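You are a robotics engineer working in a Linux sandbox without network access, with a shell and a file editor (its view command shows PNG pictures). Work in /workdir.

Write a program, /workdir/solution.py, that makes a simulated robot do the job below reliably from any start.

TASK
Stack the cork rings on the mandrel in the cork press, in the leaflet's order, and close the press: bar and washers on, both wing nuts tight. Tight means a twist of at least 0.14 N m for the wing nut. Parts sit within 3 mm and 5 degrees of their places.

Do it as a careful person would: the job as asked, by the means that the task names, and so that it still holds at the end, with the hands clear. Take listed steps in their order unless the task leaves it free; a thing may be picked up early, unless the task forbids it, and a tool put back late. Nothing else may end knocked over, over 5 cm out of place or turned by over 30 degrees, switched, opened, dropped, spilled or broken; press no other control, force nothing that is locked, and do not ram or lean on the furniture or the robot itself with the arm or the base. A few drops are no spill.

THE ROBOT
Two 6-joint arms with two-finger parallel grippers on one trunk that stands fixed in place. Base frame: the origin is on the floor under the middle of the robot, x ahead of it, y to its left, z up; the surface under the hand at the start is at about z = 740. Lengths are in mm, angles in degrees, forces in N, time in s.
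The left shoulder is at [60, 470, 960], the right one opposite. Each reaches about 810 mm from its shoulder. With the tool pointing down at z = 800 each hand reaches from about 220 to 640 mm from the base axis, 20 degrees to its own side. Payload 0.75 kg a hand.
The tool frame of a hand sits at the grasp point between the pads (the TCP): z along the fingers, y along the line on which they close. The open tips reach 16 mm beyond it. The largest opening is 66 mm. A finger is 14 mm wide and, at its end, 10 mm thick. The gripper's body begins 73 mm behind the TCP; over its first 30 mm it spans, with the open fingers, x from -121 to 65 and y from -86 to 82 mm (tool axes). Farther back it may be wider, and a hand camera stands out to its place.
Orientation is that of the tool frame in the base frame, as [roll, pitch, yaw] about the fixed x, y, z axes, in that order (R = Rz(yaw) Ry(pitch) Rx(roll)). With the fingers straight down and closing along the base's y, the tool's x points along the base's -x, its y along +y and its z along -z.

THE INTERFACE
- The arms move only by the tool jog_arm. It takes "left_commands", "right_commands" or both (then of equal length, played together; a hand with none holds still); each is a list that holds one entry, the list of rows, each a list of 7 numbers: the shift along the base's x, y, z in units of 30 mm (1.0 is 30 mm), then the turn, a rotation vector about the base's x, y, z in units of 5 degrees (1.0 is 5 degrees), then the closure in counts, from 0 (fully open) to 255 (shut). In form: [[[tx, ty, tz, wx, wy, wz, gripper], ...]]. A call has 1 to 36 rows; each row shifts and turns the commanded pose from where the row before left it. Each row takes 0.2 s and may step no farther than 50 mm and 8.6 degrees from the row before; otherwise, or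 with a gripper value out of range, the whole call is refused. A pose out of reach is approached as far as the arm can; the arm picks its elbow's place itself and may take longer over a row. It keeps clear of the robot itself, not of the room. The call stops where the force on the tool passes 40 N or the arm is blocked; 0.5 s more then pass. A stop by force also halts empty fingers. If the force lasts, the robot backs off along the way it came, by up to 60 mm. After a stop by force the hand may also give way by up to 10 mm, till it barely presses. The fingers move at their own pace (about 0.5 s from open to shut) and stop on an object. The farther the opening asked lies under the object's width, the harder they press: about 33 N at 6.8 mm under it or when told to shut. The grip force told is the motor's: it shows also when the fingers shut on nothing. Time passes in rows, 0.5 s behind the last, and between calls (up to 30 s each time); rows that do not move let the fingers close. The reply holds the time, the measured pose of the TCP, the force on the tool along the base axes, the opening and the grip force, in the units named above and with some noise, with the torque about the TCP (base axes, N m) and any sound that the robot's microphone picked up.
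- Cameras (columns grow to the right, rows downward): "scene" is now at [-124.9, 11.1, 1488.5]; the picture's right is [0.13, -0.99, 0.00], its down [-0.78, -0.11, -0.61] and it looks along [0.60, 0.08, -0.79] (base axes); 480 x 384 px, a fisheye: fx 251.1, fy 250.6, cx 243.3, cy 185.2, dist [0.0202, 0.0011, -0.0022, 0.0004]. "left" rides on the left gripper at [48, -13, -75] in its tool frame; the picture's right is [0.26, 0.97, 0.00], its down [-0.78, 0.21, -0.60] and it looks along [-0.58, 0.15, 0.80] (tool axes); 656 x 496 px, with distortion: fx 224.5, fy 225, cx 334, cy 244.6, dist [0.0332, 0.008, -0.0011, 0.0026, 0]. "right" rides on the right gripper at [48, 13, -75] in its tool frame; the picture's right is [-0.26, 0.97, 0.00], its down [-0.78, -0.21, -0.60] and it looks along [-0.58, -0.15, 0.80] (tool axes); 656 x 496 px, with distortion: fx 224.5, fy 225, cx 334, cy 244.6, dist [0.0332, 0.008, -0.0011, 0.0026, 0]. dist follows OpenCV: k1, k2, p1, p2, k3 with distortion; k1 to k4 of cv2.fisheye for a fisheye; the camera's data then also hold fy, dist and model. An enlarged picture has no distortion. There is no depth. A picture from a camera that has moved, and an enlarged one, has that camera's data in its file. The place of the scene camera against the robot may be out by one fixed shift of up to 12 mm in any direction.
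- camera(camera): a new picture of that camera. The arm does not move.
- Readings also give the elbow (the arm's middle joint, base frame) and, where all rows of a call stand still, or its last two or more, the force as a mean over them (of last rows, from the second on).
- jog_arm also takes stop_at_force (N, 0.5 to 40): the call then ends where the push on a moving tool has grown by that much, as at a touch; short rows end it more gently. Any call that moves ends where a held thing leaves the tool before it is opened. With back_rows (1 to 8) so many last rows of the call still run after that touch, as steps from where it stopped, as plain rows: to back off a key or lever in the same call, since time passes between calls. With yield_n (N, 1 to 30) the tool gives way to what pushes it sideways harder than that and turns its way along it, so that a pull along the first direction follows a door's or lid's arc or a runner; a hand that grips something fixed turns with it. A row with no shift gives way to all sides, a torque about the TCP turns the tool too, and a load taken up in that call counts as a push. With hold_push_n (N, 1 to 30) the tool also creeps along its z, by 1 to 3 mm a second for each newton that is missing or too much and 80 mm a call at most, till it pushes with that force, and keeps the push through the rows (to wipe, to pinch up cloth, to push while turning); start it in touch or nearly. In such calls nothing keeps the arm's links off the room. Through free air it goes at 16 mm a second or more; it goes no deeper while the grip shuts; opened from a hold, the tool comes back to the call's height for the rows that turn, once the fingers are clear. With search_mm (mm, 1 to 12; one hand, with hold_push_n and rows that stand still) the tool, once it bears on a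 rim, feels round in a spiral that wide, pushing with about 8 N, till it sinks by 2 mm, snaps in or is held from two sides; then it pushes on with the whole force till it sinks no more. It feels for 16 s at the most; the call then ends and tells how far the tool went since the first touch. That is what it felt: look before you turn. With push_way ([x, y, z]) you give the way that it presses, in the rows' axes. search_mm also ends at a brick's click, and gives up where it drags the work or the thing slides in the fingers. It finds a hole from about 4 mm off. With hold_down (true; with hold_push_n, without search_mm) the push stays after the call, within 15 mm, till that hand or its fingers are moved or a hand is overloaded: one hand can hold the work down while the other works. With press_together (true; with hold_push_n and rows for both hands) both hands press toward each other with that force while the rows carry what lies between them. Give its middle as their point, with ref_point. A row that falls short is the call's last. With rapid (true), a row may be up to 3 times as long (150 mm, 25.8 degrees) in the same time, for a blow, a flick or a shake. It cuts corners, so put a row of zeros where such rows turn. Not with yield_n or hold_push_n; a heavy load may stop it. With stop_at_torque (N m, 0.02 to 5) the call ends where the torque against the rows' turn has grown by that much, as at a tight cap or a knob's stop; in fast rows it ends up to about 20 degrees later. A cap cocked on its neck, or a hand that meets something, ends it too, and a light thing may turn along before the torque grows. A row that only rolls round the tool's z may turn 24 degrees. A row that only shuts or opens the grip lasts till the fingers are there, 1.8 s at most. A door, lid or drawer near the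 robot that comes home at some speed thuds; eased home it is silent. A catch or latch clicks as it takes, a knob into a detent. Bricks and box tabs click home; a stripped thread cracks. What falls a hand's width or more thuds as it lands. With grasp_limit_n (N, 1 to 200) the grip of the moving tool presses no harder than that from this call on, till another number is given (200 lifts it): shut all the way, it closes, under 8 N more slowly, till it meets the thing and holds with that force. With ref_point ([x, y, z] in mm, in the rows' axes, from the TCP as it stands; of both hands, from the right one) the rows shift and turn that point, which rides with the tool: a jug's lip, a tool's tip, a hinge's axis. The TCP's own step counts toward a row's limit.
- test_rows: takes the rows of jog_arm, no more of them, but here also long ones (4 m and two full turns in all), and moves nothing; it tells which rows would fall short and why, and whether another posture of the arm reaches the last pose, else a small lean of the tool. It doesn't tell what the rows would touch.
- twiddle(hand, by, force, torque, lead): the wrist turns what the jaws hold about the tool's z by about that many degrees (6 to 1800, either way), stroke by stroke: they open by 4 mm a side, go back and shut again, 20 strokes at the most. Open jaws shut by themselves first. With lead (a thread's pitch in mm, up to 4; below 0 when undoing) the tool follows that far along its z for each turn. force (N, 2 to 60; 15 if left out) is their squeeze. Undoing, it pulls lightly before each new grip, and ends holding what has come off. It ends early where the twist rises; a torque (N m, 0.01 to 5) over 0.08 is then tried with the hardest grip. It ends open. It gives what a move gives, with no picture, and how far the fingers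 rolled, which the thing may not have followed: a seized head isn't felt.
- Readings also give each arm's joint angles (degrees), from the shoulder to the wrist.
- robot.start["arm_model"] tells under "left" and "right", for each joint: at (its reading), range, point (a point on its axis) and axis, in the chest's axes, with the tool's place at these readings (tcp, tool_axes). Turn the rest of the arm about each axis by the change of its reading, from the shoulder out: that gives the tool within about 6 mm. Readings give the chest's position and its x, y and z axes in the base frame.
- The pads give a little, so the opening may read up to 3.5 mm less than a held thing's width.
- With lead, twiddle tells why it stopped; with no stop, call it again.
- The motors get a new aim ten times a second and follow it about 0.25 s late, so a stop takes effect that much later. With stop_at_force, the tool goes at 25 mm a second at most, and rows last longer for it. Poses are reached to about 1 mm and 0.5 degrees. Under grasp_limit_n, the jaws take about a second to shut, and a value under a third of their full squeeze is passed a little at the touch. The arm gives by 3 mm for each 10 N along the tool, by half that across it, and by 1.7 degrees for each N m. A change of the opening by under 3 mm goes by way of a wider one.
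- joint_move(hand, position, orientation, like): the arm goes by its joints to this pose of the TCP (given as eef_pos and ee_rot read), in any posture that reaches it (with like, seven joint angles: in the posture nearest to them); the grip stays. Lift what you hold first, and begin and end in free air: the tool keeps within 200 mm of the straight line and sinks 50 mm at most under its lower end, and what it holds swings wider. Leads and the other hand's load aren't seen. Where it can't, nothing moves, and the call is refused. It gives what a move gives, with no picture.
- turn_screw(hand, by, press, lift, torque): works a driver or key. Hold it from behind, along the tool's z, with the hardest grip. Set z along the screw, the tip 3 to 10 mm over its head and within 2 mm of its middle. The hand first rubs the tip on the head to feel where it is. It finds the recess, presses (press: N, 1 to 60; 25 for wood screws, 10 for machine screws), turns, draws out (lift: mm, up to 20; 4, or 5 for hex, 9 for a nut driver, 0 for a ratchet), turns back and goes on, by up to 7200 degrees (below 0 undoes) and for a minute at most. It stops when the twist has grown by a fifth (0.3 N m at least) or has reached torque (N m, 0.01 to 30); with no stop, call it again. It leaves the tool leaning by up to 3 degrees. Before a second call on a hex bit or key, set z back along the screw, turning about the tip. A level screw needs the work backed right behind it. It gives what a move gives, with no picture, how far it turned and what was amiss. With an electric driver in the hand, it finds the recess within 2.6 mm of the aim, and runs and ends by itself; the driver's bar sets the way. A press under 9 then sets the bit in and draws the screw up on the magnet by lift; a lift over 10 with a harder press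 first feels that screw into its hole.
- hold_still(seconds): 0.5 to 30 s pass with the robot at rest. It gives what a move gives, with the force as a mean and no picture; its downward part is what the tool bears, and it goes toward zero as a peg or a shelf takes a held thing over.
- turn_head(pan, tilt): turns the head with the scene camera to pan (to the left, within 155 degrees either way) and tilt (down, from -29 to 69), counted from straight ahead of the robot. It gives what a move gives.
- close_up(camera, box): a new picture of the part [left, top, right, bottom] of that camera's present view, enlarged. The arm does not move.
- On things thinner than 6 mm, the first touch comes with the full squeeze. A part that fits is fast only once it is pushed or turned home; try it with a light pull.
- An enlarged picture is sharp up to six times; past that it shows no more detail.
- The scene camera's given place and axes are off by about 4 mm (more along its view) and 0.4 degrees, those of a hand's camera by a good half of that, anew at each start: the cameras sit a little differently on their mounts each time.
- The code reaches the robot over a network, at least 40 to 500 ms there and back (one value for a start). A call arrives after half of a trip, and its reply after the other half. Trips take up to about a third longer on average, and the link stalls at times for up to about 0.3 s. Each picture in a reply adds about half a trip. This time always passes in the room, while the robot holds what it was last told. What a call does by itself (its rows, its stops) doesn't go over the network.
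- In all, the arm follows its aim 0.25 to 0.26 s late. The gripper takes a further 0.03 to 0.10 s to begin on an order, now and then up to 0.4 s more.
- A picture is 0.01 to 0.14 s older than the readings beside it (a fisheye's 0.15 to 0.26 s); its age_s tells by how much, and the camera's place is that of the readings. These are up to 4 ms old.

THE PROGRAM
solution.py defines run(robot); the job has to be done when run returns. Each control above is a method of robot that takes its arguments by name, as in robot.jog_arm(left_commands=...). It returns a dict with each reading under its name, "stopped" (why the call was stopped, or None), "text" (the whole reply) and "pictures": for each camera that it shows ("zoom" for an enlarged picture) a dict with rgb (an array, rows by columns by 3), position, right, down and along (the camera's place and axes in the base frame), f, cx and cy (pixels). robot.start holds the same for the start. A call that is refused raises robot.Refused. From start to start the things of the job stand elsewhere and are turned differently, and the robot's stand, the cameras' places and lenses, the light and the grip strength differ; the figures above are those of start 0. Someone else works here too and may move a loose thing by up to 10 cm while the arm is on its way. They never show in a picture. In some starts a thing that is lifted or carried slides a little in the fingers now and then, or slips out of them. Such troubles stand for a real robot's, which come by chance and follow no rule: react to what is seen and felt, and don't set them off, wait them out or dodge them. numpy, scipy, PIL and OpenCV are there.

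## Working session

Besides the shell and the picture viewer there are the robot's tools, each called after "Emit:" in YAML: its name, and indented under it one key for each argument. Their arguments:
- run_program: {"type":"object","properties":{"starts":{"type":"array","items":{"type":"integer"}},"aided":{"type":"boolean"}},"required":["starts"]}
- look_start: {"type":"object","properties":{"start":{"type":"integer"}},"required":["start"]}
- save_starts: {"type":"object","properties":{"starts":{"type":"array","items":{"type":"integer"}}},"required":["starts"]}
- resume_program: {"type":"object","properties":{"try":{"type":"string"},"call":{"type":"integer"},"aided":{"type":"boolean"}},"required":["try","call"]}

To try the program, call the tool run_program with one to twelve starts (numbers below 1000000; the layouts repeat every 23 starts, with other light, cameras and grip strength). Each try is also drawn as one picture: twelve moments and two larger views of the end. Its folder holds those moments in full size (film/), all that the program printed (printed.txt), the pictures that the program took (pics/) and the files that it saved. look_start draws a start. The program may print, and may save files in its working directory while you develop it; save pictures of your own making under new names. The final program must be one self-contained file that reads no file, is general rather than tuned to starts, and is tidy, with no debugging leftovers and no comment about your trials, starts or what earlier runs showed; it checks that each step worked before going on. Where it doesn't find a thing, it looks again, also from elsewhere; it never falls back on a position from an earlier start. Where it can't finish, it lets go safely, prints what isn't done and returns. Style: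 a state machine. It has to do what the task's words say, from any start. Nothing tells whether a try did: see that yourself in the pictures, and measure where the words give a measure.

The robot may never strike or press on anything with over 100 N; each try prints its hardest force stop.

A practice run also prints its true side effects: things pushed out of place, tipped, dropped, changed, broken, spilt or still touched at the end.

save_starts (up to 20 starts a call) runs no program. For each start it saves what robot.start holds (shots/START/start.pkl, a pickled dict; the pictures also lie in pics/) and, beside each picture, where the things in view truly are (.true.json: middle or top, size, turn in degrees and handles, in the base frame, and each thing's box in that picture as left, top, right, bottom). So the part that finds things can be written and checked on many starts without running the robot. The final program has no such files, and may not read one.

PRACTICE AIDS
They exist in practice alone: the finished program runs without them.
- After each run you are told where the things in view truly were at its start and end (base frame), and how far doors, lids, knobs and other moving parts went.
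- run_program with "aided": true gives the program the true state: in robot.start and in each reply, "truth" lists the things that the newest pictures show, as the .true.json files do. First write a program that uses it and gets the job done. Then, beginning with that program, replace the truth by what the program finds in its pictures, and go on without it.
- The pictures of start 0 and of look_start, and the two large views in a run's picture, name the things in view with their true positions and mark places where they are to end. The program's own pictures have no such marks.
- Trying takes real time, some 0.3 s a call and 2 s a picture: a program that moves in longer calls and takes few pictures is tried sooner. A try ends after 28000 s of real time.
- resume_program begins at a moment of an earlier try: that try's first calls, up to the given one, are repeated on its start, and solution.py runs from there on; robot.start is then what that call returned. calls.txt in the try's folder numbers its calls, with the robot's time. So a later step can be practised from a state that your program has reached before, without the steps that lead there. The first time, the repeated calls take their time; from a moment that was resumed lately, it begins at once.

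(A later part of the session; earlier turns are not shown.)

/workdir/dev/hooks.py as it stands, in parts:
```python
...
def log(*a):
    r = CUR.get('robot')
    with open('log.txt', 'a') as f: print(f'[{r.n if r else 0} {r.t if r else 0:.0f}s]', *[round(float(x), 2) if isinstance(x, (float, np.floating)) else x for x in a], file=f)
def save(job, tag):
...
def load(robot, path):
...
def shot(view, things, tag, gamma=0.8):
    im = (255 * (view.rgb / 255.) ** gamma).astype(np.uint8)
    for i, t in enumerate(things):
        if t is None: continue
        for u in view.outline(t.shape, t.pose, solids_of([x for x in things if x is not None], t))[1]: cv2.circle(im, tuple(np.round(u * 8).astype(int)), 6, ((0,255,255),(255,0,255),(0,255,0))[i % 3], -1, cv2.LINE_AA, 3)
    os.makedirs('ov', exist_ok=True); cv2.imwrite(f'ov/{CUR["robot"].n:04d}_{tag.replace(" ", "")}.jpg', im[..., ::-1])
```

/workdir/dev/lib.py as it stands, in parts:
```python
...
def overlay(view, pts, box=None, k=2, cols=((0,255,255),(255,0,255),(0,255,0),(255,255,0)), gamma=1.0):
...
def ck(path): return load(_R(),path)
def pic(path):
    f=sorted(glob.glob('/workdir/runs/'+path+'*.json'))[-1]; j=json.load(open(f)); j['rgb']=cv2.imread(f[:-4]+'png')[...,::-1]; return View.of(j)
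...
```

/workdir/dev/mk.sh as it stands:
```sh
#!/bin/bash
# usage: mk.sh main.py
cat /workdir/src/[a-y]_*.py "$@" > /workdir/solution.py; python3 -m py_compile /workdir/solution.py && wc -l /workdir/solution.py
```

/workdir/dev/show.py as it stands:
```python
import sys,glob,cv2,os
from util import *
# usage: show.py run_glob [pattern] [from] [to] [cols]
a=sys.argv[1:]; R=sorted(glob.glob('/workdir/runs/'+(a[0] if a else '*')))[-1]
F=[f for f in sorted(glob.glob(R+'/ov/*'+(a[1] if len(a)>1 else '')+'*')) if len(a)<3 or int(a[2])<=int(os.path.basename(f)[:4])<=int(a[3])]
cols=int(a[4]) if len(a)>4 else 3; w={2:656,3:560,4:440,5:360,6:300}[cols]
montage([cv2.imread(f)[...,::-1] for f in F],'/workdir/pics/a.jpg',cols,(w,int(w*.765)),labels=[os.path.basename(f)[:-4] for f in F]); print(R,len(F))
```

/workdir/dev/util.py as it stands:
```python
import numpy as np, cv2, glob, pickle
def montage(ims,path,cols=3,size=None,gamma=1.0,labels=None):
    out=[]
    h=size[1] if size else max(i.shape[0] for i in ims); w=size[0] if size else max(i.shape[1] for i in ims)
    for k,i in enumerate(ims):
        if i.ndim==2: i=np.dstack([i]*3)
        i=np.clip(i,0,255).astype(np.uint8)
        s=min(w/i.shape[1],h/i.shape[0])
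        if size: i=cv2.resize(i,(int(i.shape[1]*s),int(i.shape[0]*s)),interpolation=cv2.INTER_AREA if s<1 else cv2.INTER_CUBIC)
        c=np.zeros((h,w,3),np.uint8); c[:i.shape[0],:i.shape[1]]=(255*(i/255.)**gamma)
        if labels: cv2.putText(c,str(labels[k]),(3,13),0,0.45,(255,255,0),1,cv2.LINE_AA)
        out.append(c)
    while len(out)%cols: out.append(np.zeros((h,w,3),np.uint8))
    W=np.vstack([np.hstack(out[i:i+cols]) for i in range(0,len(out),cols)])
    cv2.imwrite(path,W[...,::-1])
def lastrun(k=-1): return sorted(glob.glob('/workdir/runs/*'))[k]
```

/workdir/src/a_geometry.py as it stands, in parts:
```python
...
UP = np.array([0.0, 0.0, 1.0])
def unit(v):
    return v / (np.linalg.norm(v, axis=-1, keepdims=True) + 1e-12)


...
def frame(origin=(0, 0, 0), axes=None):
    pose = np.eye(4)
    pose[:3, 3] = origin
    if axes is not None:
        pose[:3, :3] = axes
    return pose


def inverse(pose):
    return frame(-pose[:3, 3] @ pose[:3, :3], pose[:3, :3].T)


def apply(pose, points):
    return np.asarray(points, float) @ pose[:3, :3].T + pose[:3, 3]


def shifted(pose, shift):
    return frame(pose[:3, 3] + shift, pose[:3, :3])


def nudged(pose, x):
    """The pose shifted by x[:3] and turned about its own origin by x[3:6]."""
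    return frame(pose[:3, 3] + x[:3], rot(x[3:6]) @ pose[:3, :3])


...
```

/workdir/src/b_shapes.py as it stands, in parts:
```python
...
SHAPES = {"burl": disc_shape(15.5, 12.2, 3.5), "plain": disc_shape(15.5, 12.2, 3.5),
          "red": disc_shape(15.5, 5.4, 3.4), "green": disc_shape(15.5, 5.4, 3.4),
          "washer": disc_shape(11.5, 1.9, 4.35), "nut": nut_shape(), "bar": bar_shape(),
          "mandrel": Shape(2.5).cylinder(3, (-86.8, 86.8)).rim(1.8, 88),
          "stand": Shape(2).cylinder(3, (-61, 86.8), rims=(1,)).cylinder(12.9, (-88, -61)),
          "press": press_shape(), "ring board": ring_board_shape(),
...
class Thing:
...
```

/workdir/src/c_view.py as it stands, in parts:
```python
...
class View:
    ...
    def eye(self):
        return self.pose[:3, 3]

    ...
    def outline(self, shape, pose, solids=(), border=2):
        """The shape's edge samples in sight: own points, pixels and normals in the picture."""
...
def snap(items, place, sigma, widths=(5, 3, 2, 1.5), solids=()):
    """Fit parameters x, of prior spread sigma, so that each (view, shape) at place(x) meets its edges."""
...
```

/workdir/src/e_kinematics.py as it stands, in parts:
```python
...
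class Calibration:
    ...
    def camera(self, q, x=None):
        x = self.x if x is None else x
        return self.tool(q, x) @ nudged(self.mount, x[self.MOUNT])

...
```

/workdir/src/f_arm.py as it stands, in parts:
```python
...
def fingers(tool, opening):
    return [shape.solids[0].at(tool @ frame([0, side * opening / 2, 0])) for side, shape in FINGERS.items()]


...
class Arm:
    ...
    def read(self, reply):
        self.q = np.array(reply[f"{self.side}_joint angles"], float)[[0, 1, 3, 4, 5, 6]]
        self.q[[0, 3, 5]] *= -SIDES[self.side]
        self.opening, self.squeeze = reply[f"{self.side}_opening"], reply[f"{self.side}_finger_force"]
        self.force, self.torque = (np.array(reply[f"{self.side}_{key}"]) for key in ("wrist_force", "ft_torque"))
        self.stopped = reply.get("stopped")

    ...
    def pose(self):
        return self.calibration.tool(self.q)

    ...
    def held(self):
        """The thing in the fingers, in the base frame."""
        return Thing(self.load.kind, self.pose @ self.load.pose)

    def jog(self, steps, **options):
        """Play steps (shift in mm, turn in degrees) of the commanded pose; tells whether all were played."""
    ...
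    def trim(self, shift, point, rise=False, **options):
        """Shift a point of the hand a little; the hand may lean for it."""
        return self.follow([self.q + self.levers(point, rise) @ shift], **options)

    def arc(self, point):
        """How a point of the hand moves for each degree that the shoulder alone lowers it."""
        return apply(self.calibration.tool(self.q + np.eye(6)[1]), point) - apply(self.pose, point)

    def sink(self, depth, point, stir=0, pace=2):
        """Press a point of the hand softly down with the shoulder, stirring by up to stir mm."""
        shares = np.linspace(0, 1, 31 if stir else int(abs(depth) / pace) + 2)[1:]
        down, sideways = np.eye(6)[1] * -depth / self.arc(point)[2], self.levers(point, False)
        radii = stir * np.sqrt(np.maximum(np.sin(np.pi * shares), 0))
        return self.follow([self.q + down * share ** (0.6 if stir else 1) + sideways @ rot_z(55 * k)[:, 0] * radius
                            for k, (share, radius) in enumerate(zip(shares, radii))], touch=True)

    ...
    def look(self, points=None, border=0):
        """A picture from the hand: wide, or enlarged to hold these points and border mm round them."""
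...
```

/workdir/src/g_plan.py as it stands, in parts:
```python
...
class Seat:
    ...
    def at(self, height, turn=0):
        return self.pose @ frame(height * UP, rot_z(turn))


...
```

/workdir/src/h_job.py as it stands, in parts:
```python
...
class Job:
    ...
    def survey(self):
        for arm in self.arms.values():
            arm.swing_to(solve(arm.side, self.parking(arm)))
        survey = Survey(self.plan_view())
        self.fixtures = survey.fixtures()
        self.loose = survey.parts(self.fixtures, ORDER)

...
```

View /workdir/pics/a.jpg

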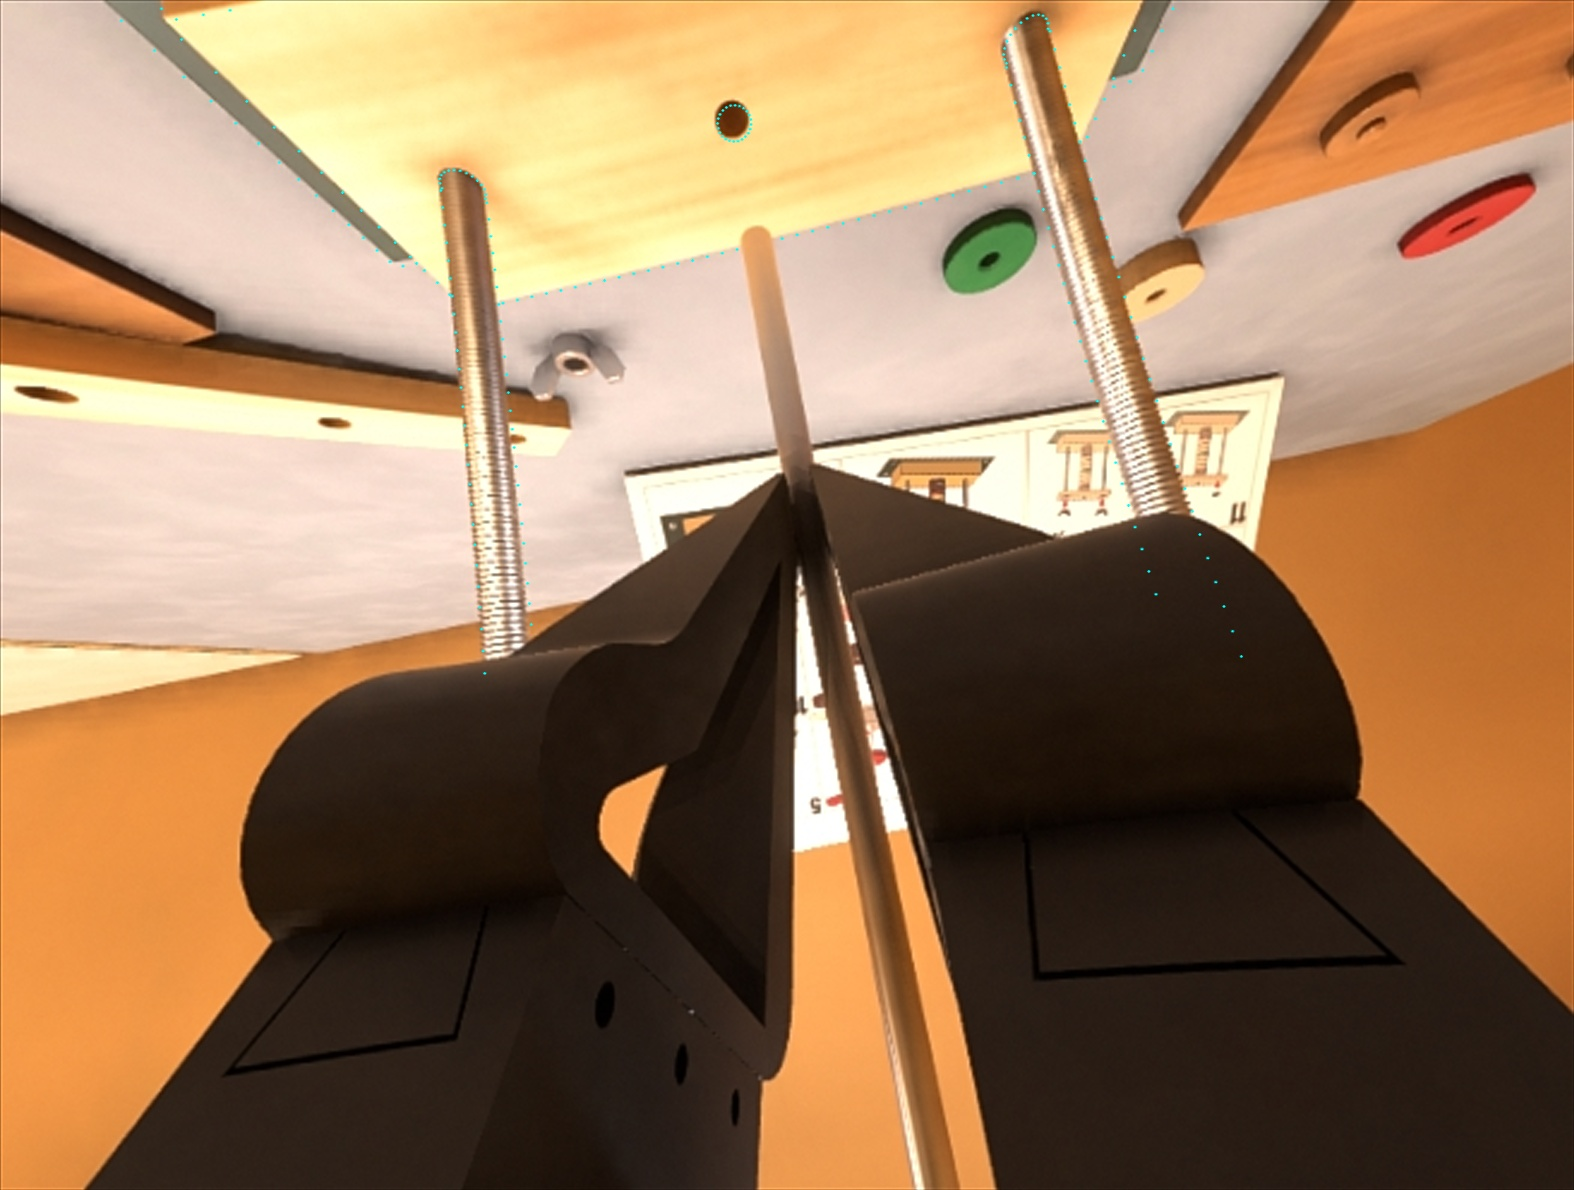

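```bash
cd /workdir/dev; export OMP_NUM_THREADS=1 OPENBLAS_NUM_THREADS=1; cat > g9.py <<'E'
from lib import *
job=ck('016_start1/ck/0060*'); arm=job.arms['right']; C=arm.calibration; cam=inverse(arm.pose)@C.camera(arm.q); print(cam[:3,3])
print([x for x in pickle.load(open('/workdir/runs/011_start12/survey.pkl','rb'))['truth'] if 'mandrel' in x['name']])
V=[pic('016_start1/pics/077_right'),pic('016_start1/pics/078_zoom'),pic('016_start1/pics/072_zoom'),pic('016_start1/pics/084_zoom')]
for v in V: v.pose=cam; v.blinds=fingers(np.eye(4),4.9)
g=arm.taken.pose; pivot=frame([3.5,0,14]); print('taken',g[:3,3],g[:3,2],apply(inverse(g),[3.5,0,16]))
place=lambda x:pivot@nudged(np.eye(4),x)@inverse(pivot)@g
for S in ([0],[1],[2],[3],[0,1,2,3]):
  for p0 in (0,-4):
    x0=np.r_[0,0,0,0,p0,0.]
    fit=snap([(V[k],SHAPES['mandrel']) for k in S],lambda x:[place(x+x0)]*len(S),[3,.5,3,2,5,2],(10,6,4,3,2,2)); T=place(fit.x+x0)
    print(S,round(fit.score,2),fit.x+x0,'foot',(arm.pose[:3,:3]@(apply(T,-88*UP)-apply(g,-88*UP))),'dist',np.linalg.norm(apply(T,-88*UP)-cam[:3,3]).round(1))
ims=[overlay(v,[v.outline(SHAPES['mandrel'],T)[1]],(200,0,450,500),2) for v in V]
for f in ('065','067'):
    v=pic(f'016_start1/pics/{f}_zoom')
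montage(ims,'../pics/a.jpg',4)
E
python3 g9.py
```

```text
[ 47.26  11.05 -74.07]
[{'name': 'steel mandrel', 'centre': [633.0, -313.0, 836.0], 'size': [6.0, 6.0, 176.0], 'yaw': 85.0, 'tilt': 0, 'foot_top_z': [748.0, 924.0]}]
taken [-19.47   0.    -9.56] [-0.68 -0.   -0.73] [ -0.11   0.57 -34.36]
[0] 0.9 [ 0.98 -0.06  1.05  0.11  0.1  -0.08] foot [-0.05 -0.19 -1.44] dist 130.5
[0] 0.91 [ 1.   -0.05  1.03  0.11  0.07 -0.09] foot [-0.05 -0.19 -1.44] dist 130.5
[1] 0.92 [ 1.67  0.47 -3.59  0.08 -0.74 -0.21] foot [-3.    0.01  1.45] dist 126.4
[1] 0.84 [-1.89  0.47 -7.53  0.06 -0.65 -0.2 ] foot [-3.26  0.01  6.75] dist 122.7
[2] 0.9 [ 0.81  0.47 -4.81 -0.02  0.25 -0.12] foot [-4.18  0.02  2.89] dist 124.6
[2] 0.84 [-2.94  0.4  -7.74 -0.08  1.33 -0.05] foot [-4.57  0.    7.58] dist 121.1
[3] 0.78 [-1.42  0.19 -2.45 -0.41  2.66  0.33] foot [-3.29  0.4   2.72] dist 125.3
[3] 0.76 [-3.09  0.27 -5.54 -0.32  1.39  0.22] foot [-3.01  0.36  6.11] dist 123.3
[0, 1, 2, 3] 0.73 [-0.    0.33 -3.89 -0.1   1.48 -0.01] foot [-4.15  0.03  2.77] dist 124.7
[0, 1, 2, 3] 0.73 [-3.27  0.31 -7.1  -0.13  1.8   0.02] foot [-4.33  0.02  7.34] dist 121.5
```

View /workdir/pics/a.jpg

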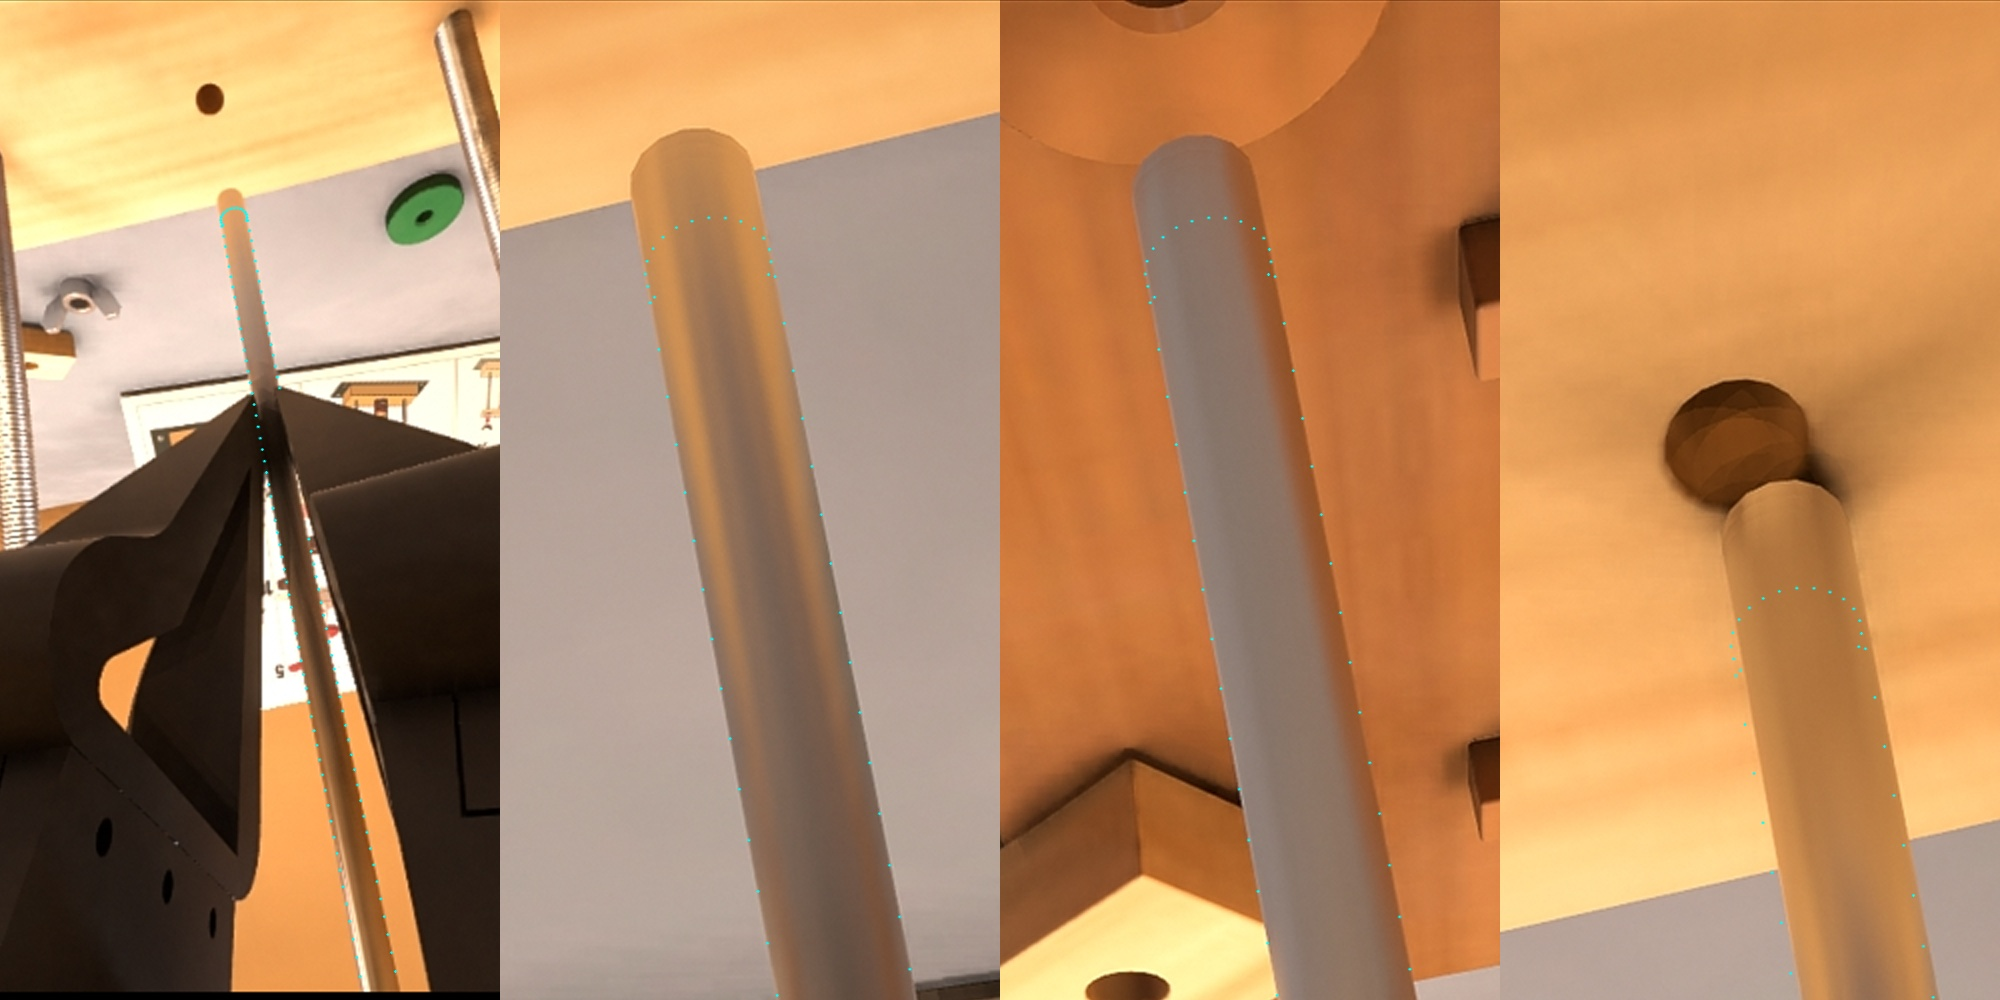

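```bash
cd /workdir; cat > dev/x4.py <<'E'
def run(robot):
    job = load(robot, '016_start1/ck/0065*'); arm = job.arms['right']; robot = job.robot
    seat = job.seat('mandrel'); LOW = -88 * UP; mouth = apply(seat.at(seat.depth), LOW)
    def foot(): return apply(arm.load.pose, LOW)
    def where(): return apply(arm.held.pose, LOW) - mouth
    def see(tag):
        v = arm.look([mouth, apply(arm.held.pose, LOW)], 12); shot(v, [job.press, arm.held], tag); log(tag, where(), arm.force, arm.opening, 'tilt', arm.held.tilt, 'slack', arm.slack)
    for k in range(6): arm.jog([np.zeros(6)] * 2); log('zero', arm.q, where(), arm.force)
    for k in range(3): arm.read(robot.hold_still(seconds=1)); log('still', arm.q, where(), arm.force)
    ray = unit(apply(arm.held.pose, LOW) - arm.calibration.camera(arm.q)[:3, 3]); log(ray)
    arm.load = Thing('mandrel', inverse(arm.pose) @ shifted(arm.held.pose, ray * 2.9 / -ray[2])); see('moved')
    arm.sink(-5, foot()); see('lifted')
    a = arm.arc(foot()); a /= -a[2]
    for k in range(5):
        w = where(); m = -(w + w[2] * a) + [2, -1.5, 0]; log('miss', m, w)
        if np.linalg.norm(m) < 0.6: break
        arm.trim(m, foot())
    see('off'); save(job, 'off')
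    arm.jog([np.zeros(6)] * 2, hold_push_n=8, search_mm=5, push_way=[0, 0, -1]); log(robot.last['text'][:700]); see('search')
    save(job, 'searched')
E
dev/mk.sh dev/hooks.py dev/x4.py
```

```text
1541 /workdir/solution.py
```

Emit:
resume_program:
  try: "016_start1"
  call: 65

```text
start 1: the program ran to its end; ended at 192 s after 20 calls; force stops 0; side effects: cork mandrel is still touched; picture: runs/017_start1/film.png
truly, at the start (base frame, mm): burl cork ring middle [591.0, 445.0, 746.0], turned -141.0 degrees; burl cork ring middle [327.0, 75.0, 746.0], turned 105.0 degrees; trim cork ring middle [318.0, 133.0, 743.0], turned -108.0 degrees; plain cork ring middle [270.0, 236.0, 746.0], turned -123.0 degrees; plain cork ring middle [461.0, 520.0, 746.0], turned 109.0 degrees; plain cork ring middle [340.0, 275.0, 757.0], turned -125.0 degrees; trim cork ring middle [514.0, 100.0, 743.0], turned 40.0 degrees; plain cork ring middle [424.0, 126.0, 750.0], turned -13.0 degrees; plain cork ring middle [552.0, 176.0, 746.0], turned 104.0 degrees; plain cork ring middle [319.0, 469.0, 746.0], turned -150.0 degrees; trim cork ring middle [569.0, 304.0, 743.0], turned -55.0 degrees; burl cork ring middle [474.0, 390.0, 758.0], turned 86.0 degrees; steel mandrel middle [460.0, -324.0, 836.0], turned 97.0 degrees; press bar middle [504.0, -145.0, 752.0], turned 47.0 degrees; wide washer middle [385.0, -373.0, 746.0], turned -90.0 degrees; wide washer middle [333.0, -96.0, 741.0], turned 90.0 degrees
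truly, at the end (base frame, mm): burl cork ring middle [591.0, 445.0, 746.0], turned -141.0 degrees; burl cork ring middle [327.0, 75.0, 746.0], turned 105.0 degrees; trim cork ring middle [318.0, 133.0, 743.0], turned -108.0 degrees; plain cork ring middle [270.0, 236.0, 746.0], turned -123.0 degrees; plain cork ring middle [461.0, 520.0, 746.0], turned 109.0 degrees; plain cork ring middle [340.0, 275.0, 757.0], turned -125.0 degrees; trim cork ring middle [514.0, 100.0, 743.0], turned 40.0 degrees; plain cork ring middle [424.0, 126.0, 750.0], turned -13.0 degrees; plain cork ring middle [552.0, 176.0, 746.0], turned 104.0 degrees; plain cork ring middle [319.0, 469.0, 746.0], turned -150.0 degrees; trim cork ring middle [569.0, 304.0, 743.0], turned -55.0 degrees; burl cork ring middle [474.0, 390.0, 758.0], turned 86.0 degrees; steel mandrel middle [422.0, 19.0, 857.0], turned 8.0 degrees; press bar middle [504.0, -146.0, 752.0], turned 48.0 degrees; wing nut middle [514.0, -59.0, 749.0], turned -87.0 degrees; ring board middle [425.0, 290.0, 748.0], turned -90.0 degrees
```

```bash
cd /workdir; cat $(ls -d runs/* | tail -1)/log.txt; python3 dev/show.py '*' '' 0 9999 4
```

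```text
[66 151s] zero [ 65.4  45.9  72.6 -51.8  48.3  92.4] [0.53 2.14 4.47] [-0.6 -3.6  1.7]
[67 152s] zero [ 65.4  45.9  72.6 -51.8  48.3  92.4] [0.53 2.14 4.47] [-0.2 -2.7  1. ]
[68 154s] zero [ 65.4  45.9  72.6 -51.8  48.3  92.4] [0.53 2.14 4.47] [-1.1 -3.4  0.9]
[69 155s] zero [ 65.4  45.9  72.6 -51.8  48.3  92.4] [0.53 2.14 4.47] [-1.7 -2.4  1.5]
[70 156s] zero [ 65.4  45.9  72.6 -51.8  48.3  92.4] [0.53 2.14 4.47] [-1.9 -4.   1.2]
[71 157s] zero [ 65.4  46.   72.6 -51.8  48.3  92.4] [0.4  1.85 3.43] [-0.4 -1.8  0.1]
[72 159s] still [ 65.4  46.   72.6 -51.8  48.3  92.4] [0.4  1.85 3.43] [-1.3 -1.1  2.3]
[73 160s] still [ 65.4  46.   72.6 -51.8  48.3  92.4] [0.4  1.85 3.43] [ 0.  -1.9  2.1]
[74 162s] still [ 65.4  46.   72.6 -51.9  48.3  92.4] [0.68 1.84 3.63] [-0.2 -2.3  2.7]
[74 162s] [ 0.74 -0.01 -0.68]
[75 162s] moved [3.83 1.8  0.73] [-0.2 -2.3  2.7] 5.1 tilt 0.2 slack [ 0.05  0.65  0.4  -0.1  -0.13  0.05]
[77 165s] lifted [3.57 2.01 0.92] [ 1.9  4.6 -2.5] 5.1 tilt 0.29 slack [ 0.05 -1.33  0.5  -0.3  -0.23 -0.05]
[77 165s] miss [-1.44 -3.23  0.  ] [3.57 2.01 0.92]
[78 166s] miss [ 0.34 -0.92  0.  ] [ 1.8  -0.28  1.01]
[79 168s] miss [ 0.77 -0.16  0.  ] [ 1.32 -1.15  0.62]
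[80 169s] miss [0.99 0.21 0.  ] [ 1.07 -1.59  0.43]
[81 171s] miss [-0.38  0.73  0.  ] [ 2.55 -1.87  1.24]
[83 172s] off [ 3.59 -0.53  2.43] [ 2.3  5.4 -1.7] 5.1 tilt 0.38 slack [ 0.12 -0.65  0.4  -0.1  -0.11  0.13]
[83 172s] == checkpoint off
[84 191s] t: 191.4
left_eef_pos: [225.0, 438.3, 1089.3]
left_ee_rot: [-176.4, -1.0, -176.8]
left_wrist_force: [0.1, 0.0, -0.1]
left_mean force: [0.34, -0.1, 0.04]
left_ft_torque: [-0.01, 0.0, 0.02]
left_opening: 66.3
left_finger_force: 0.1
left_joint angles: [6.2, -35.7, 0.0, 116.1, 3.8, 100.1, 10.1]
left_elbow: [-66.8, 484.4, 1237.9]
right_eef_pos: [412.4, 17.5, 835.4]
right_ee_rot: [174.9, 45.6, -178.6]
right_wrist_force: [0.8, -4.5, 11.2]
right_mean force: [0.46, 0.89, 9.29]
right_ft_torque: [-0.28, -0.32, -0.21]
right_opening: 5.1
right_finger_force: 33.2
right_joint angles: [65.8, 45.3, 0.0, 75.7, -56.6, 46.4, 98.7]
right_elbow: [163.1, -237.8, 1125.3]
right joints allow a turn about the tool's z
[85 191s] search [ 4.47  2.03 -1.08] [ 0.8 -4.5 11.2] 5.1 tilt 2.98 slack [ 0.12 -0.65  0.4  -0.1  -0.11  0.13]
[85 191s] == checkpoint searched
/workdir/runs/017_start1 4
```

View /workdir/pics/a.jpg

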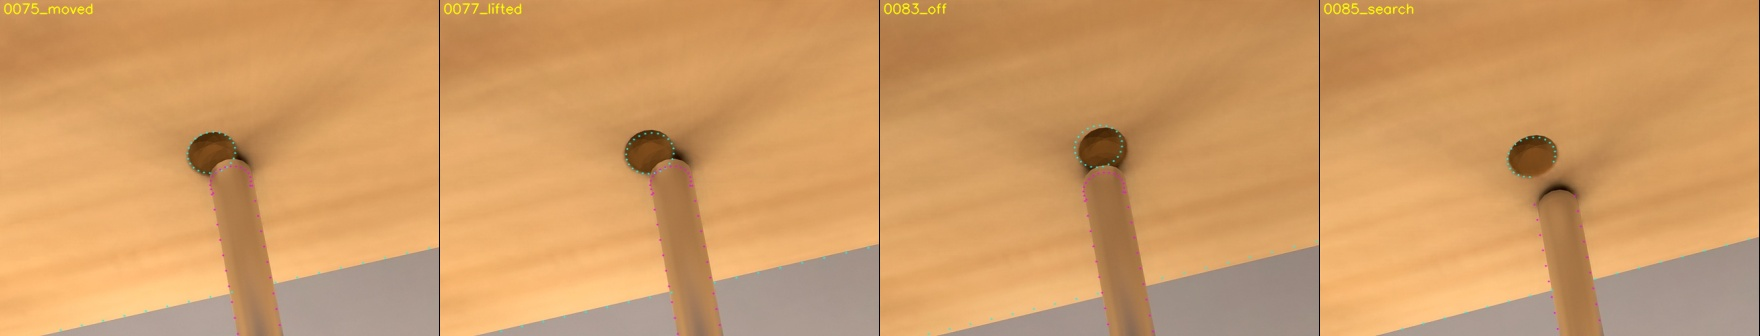

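```bash
cd /workdir; wc -l src/*.py dev/*.py; ls
```

```text
   125 src/a_geometry.py
   159 src/b_shapes.py
   198 src/c_view.py
   328 src/d_survey.py
   182 src/e_kinematics.py
   256 src/f_arm.py
    95 src/g_plan.py
   133 src/h_job.py
     7 dev/a1.py
    35 dev/a2.py
    13 dev/a3.py
    22 dev/a4.py
    33 dev/a5.py
    22 dev/a6.py
    13 dev/a7.py
    48 dev/a8.py
    20 dev/a9.py
    26 dev/b1.py
    48 dev/b2.py
     6 dev/b3.py
    51 dev/b4.py
    43 dev/b5.py
    40 dev/base0.py
    35 dev/c1.py
     6 dev/c2.py
     8 dev/c3.py
    16 dev/d1.py
    21 dev/d2.py
    20 dev/d3.py
    30 dev/e1.py
    19 dev/e2.py
    23 dev/e3.py
     5 dev/g1.py
     9 dev/g2.py
    15 dev/g3.py
    48 dev/g4.py
    19 dev/g5.py
    18 dev/g6.py
    13 dev/g7.py
     5 dev/g8.py
    16 dev/g9.py
    45 dev/hooks.py
    22 dev/lib.py
    21 dev/pnp0.py
    20 dev/pnp1.py
     7 dev/show.py
    16 dev/util.py
    81 dev/view0.py
    40 dev/x1.py
    34 dev/x2.py
    50 dev/x3.py
    20 dev/x4.py
  2585 total
__pycache__
dev
pics
runs
shots
solution.py
src
start0
```

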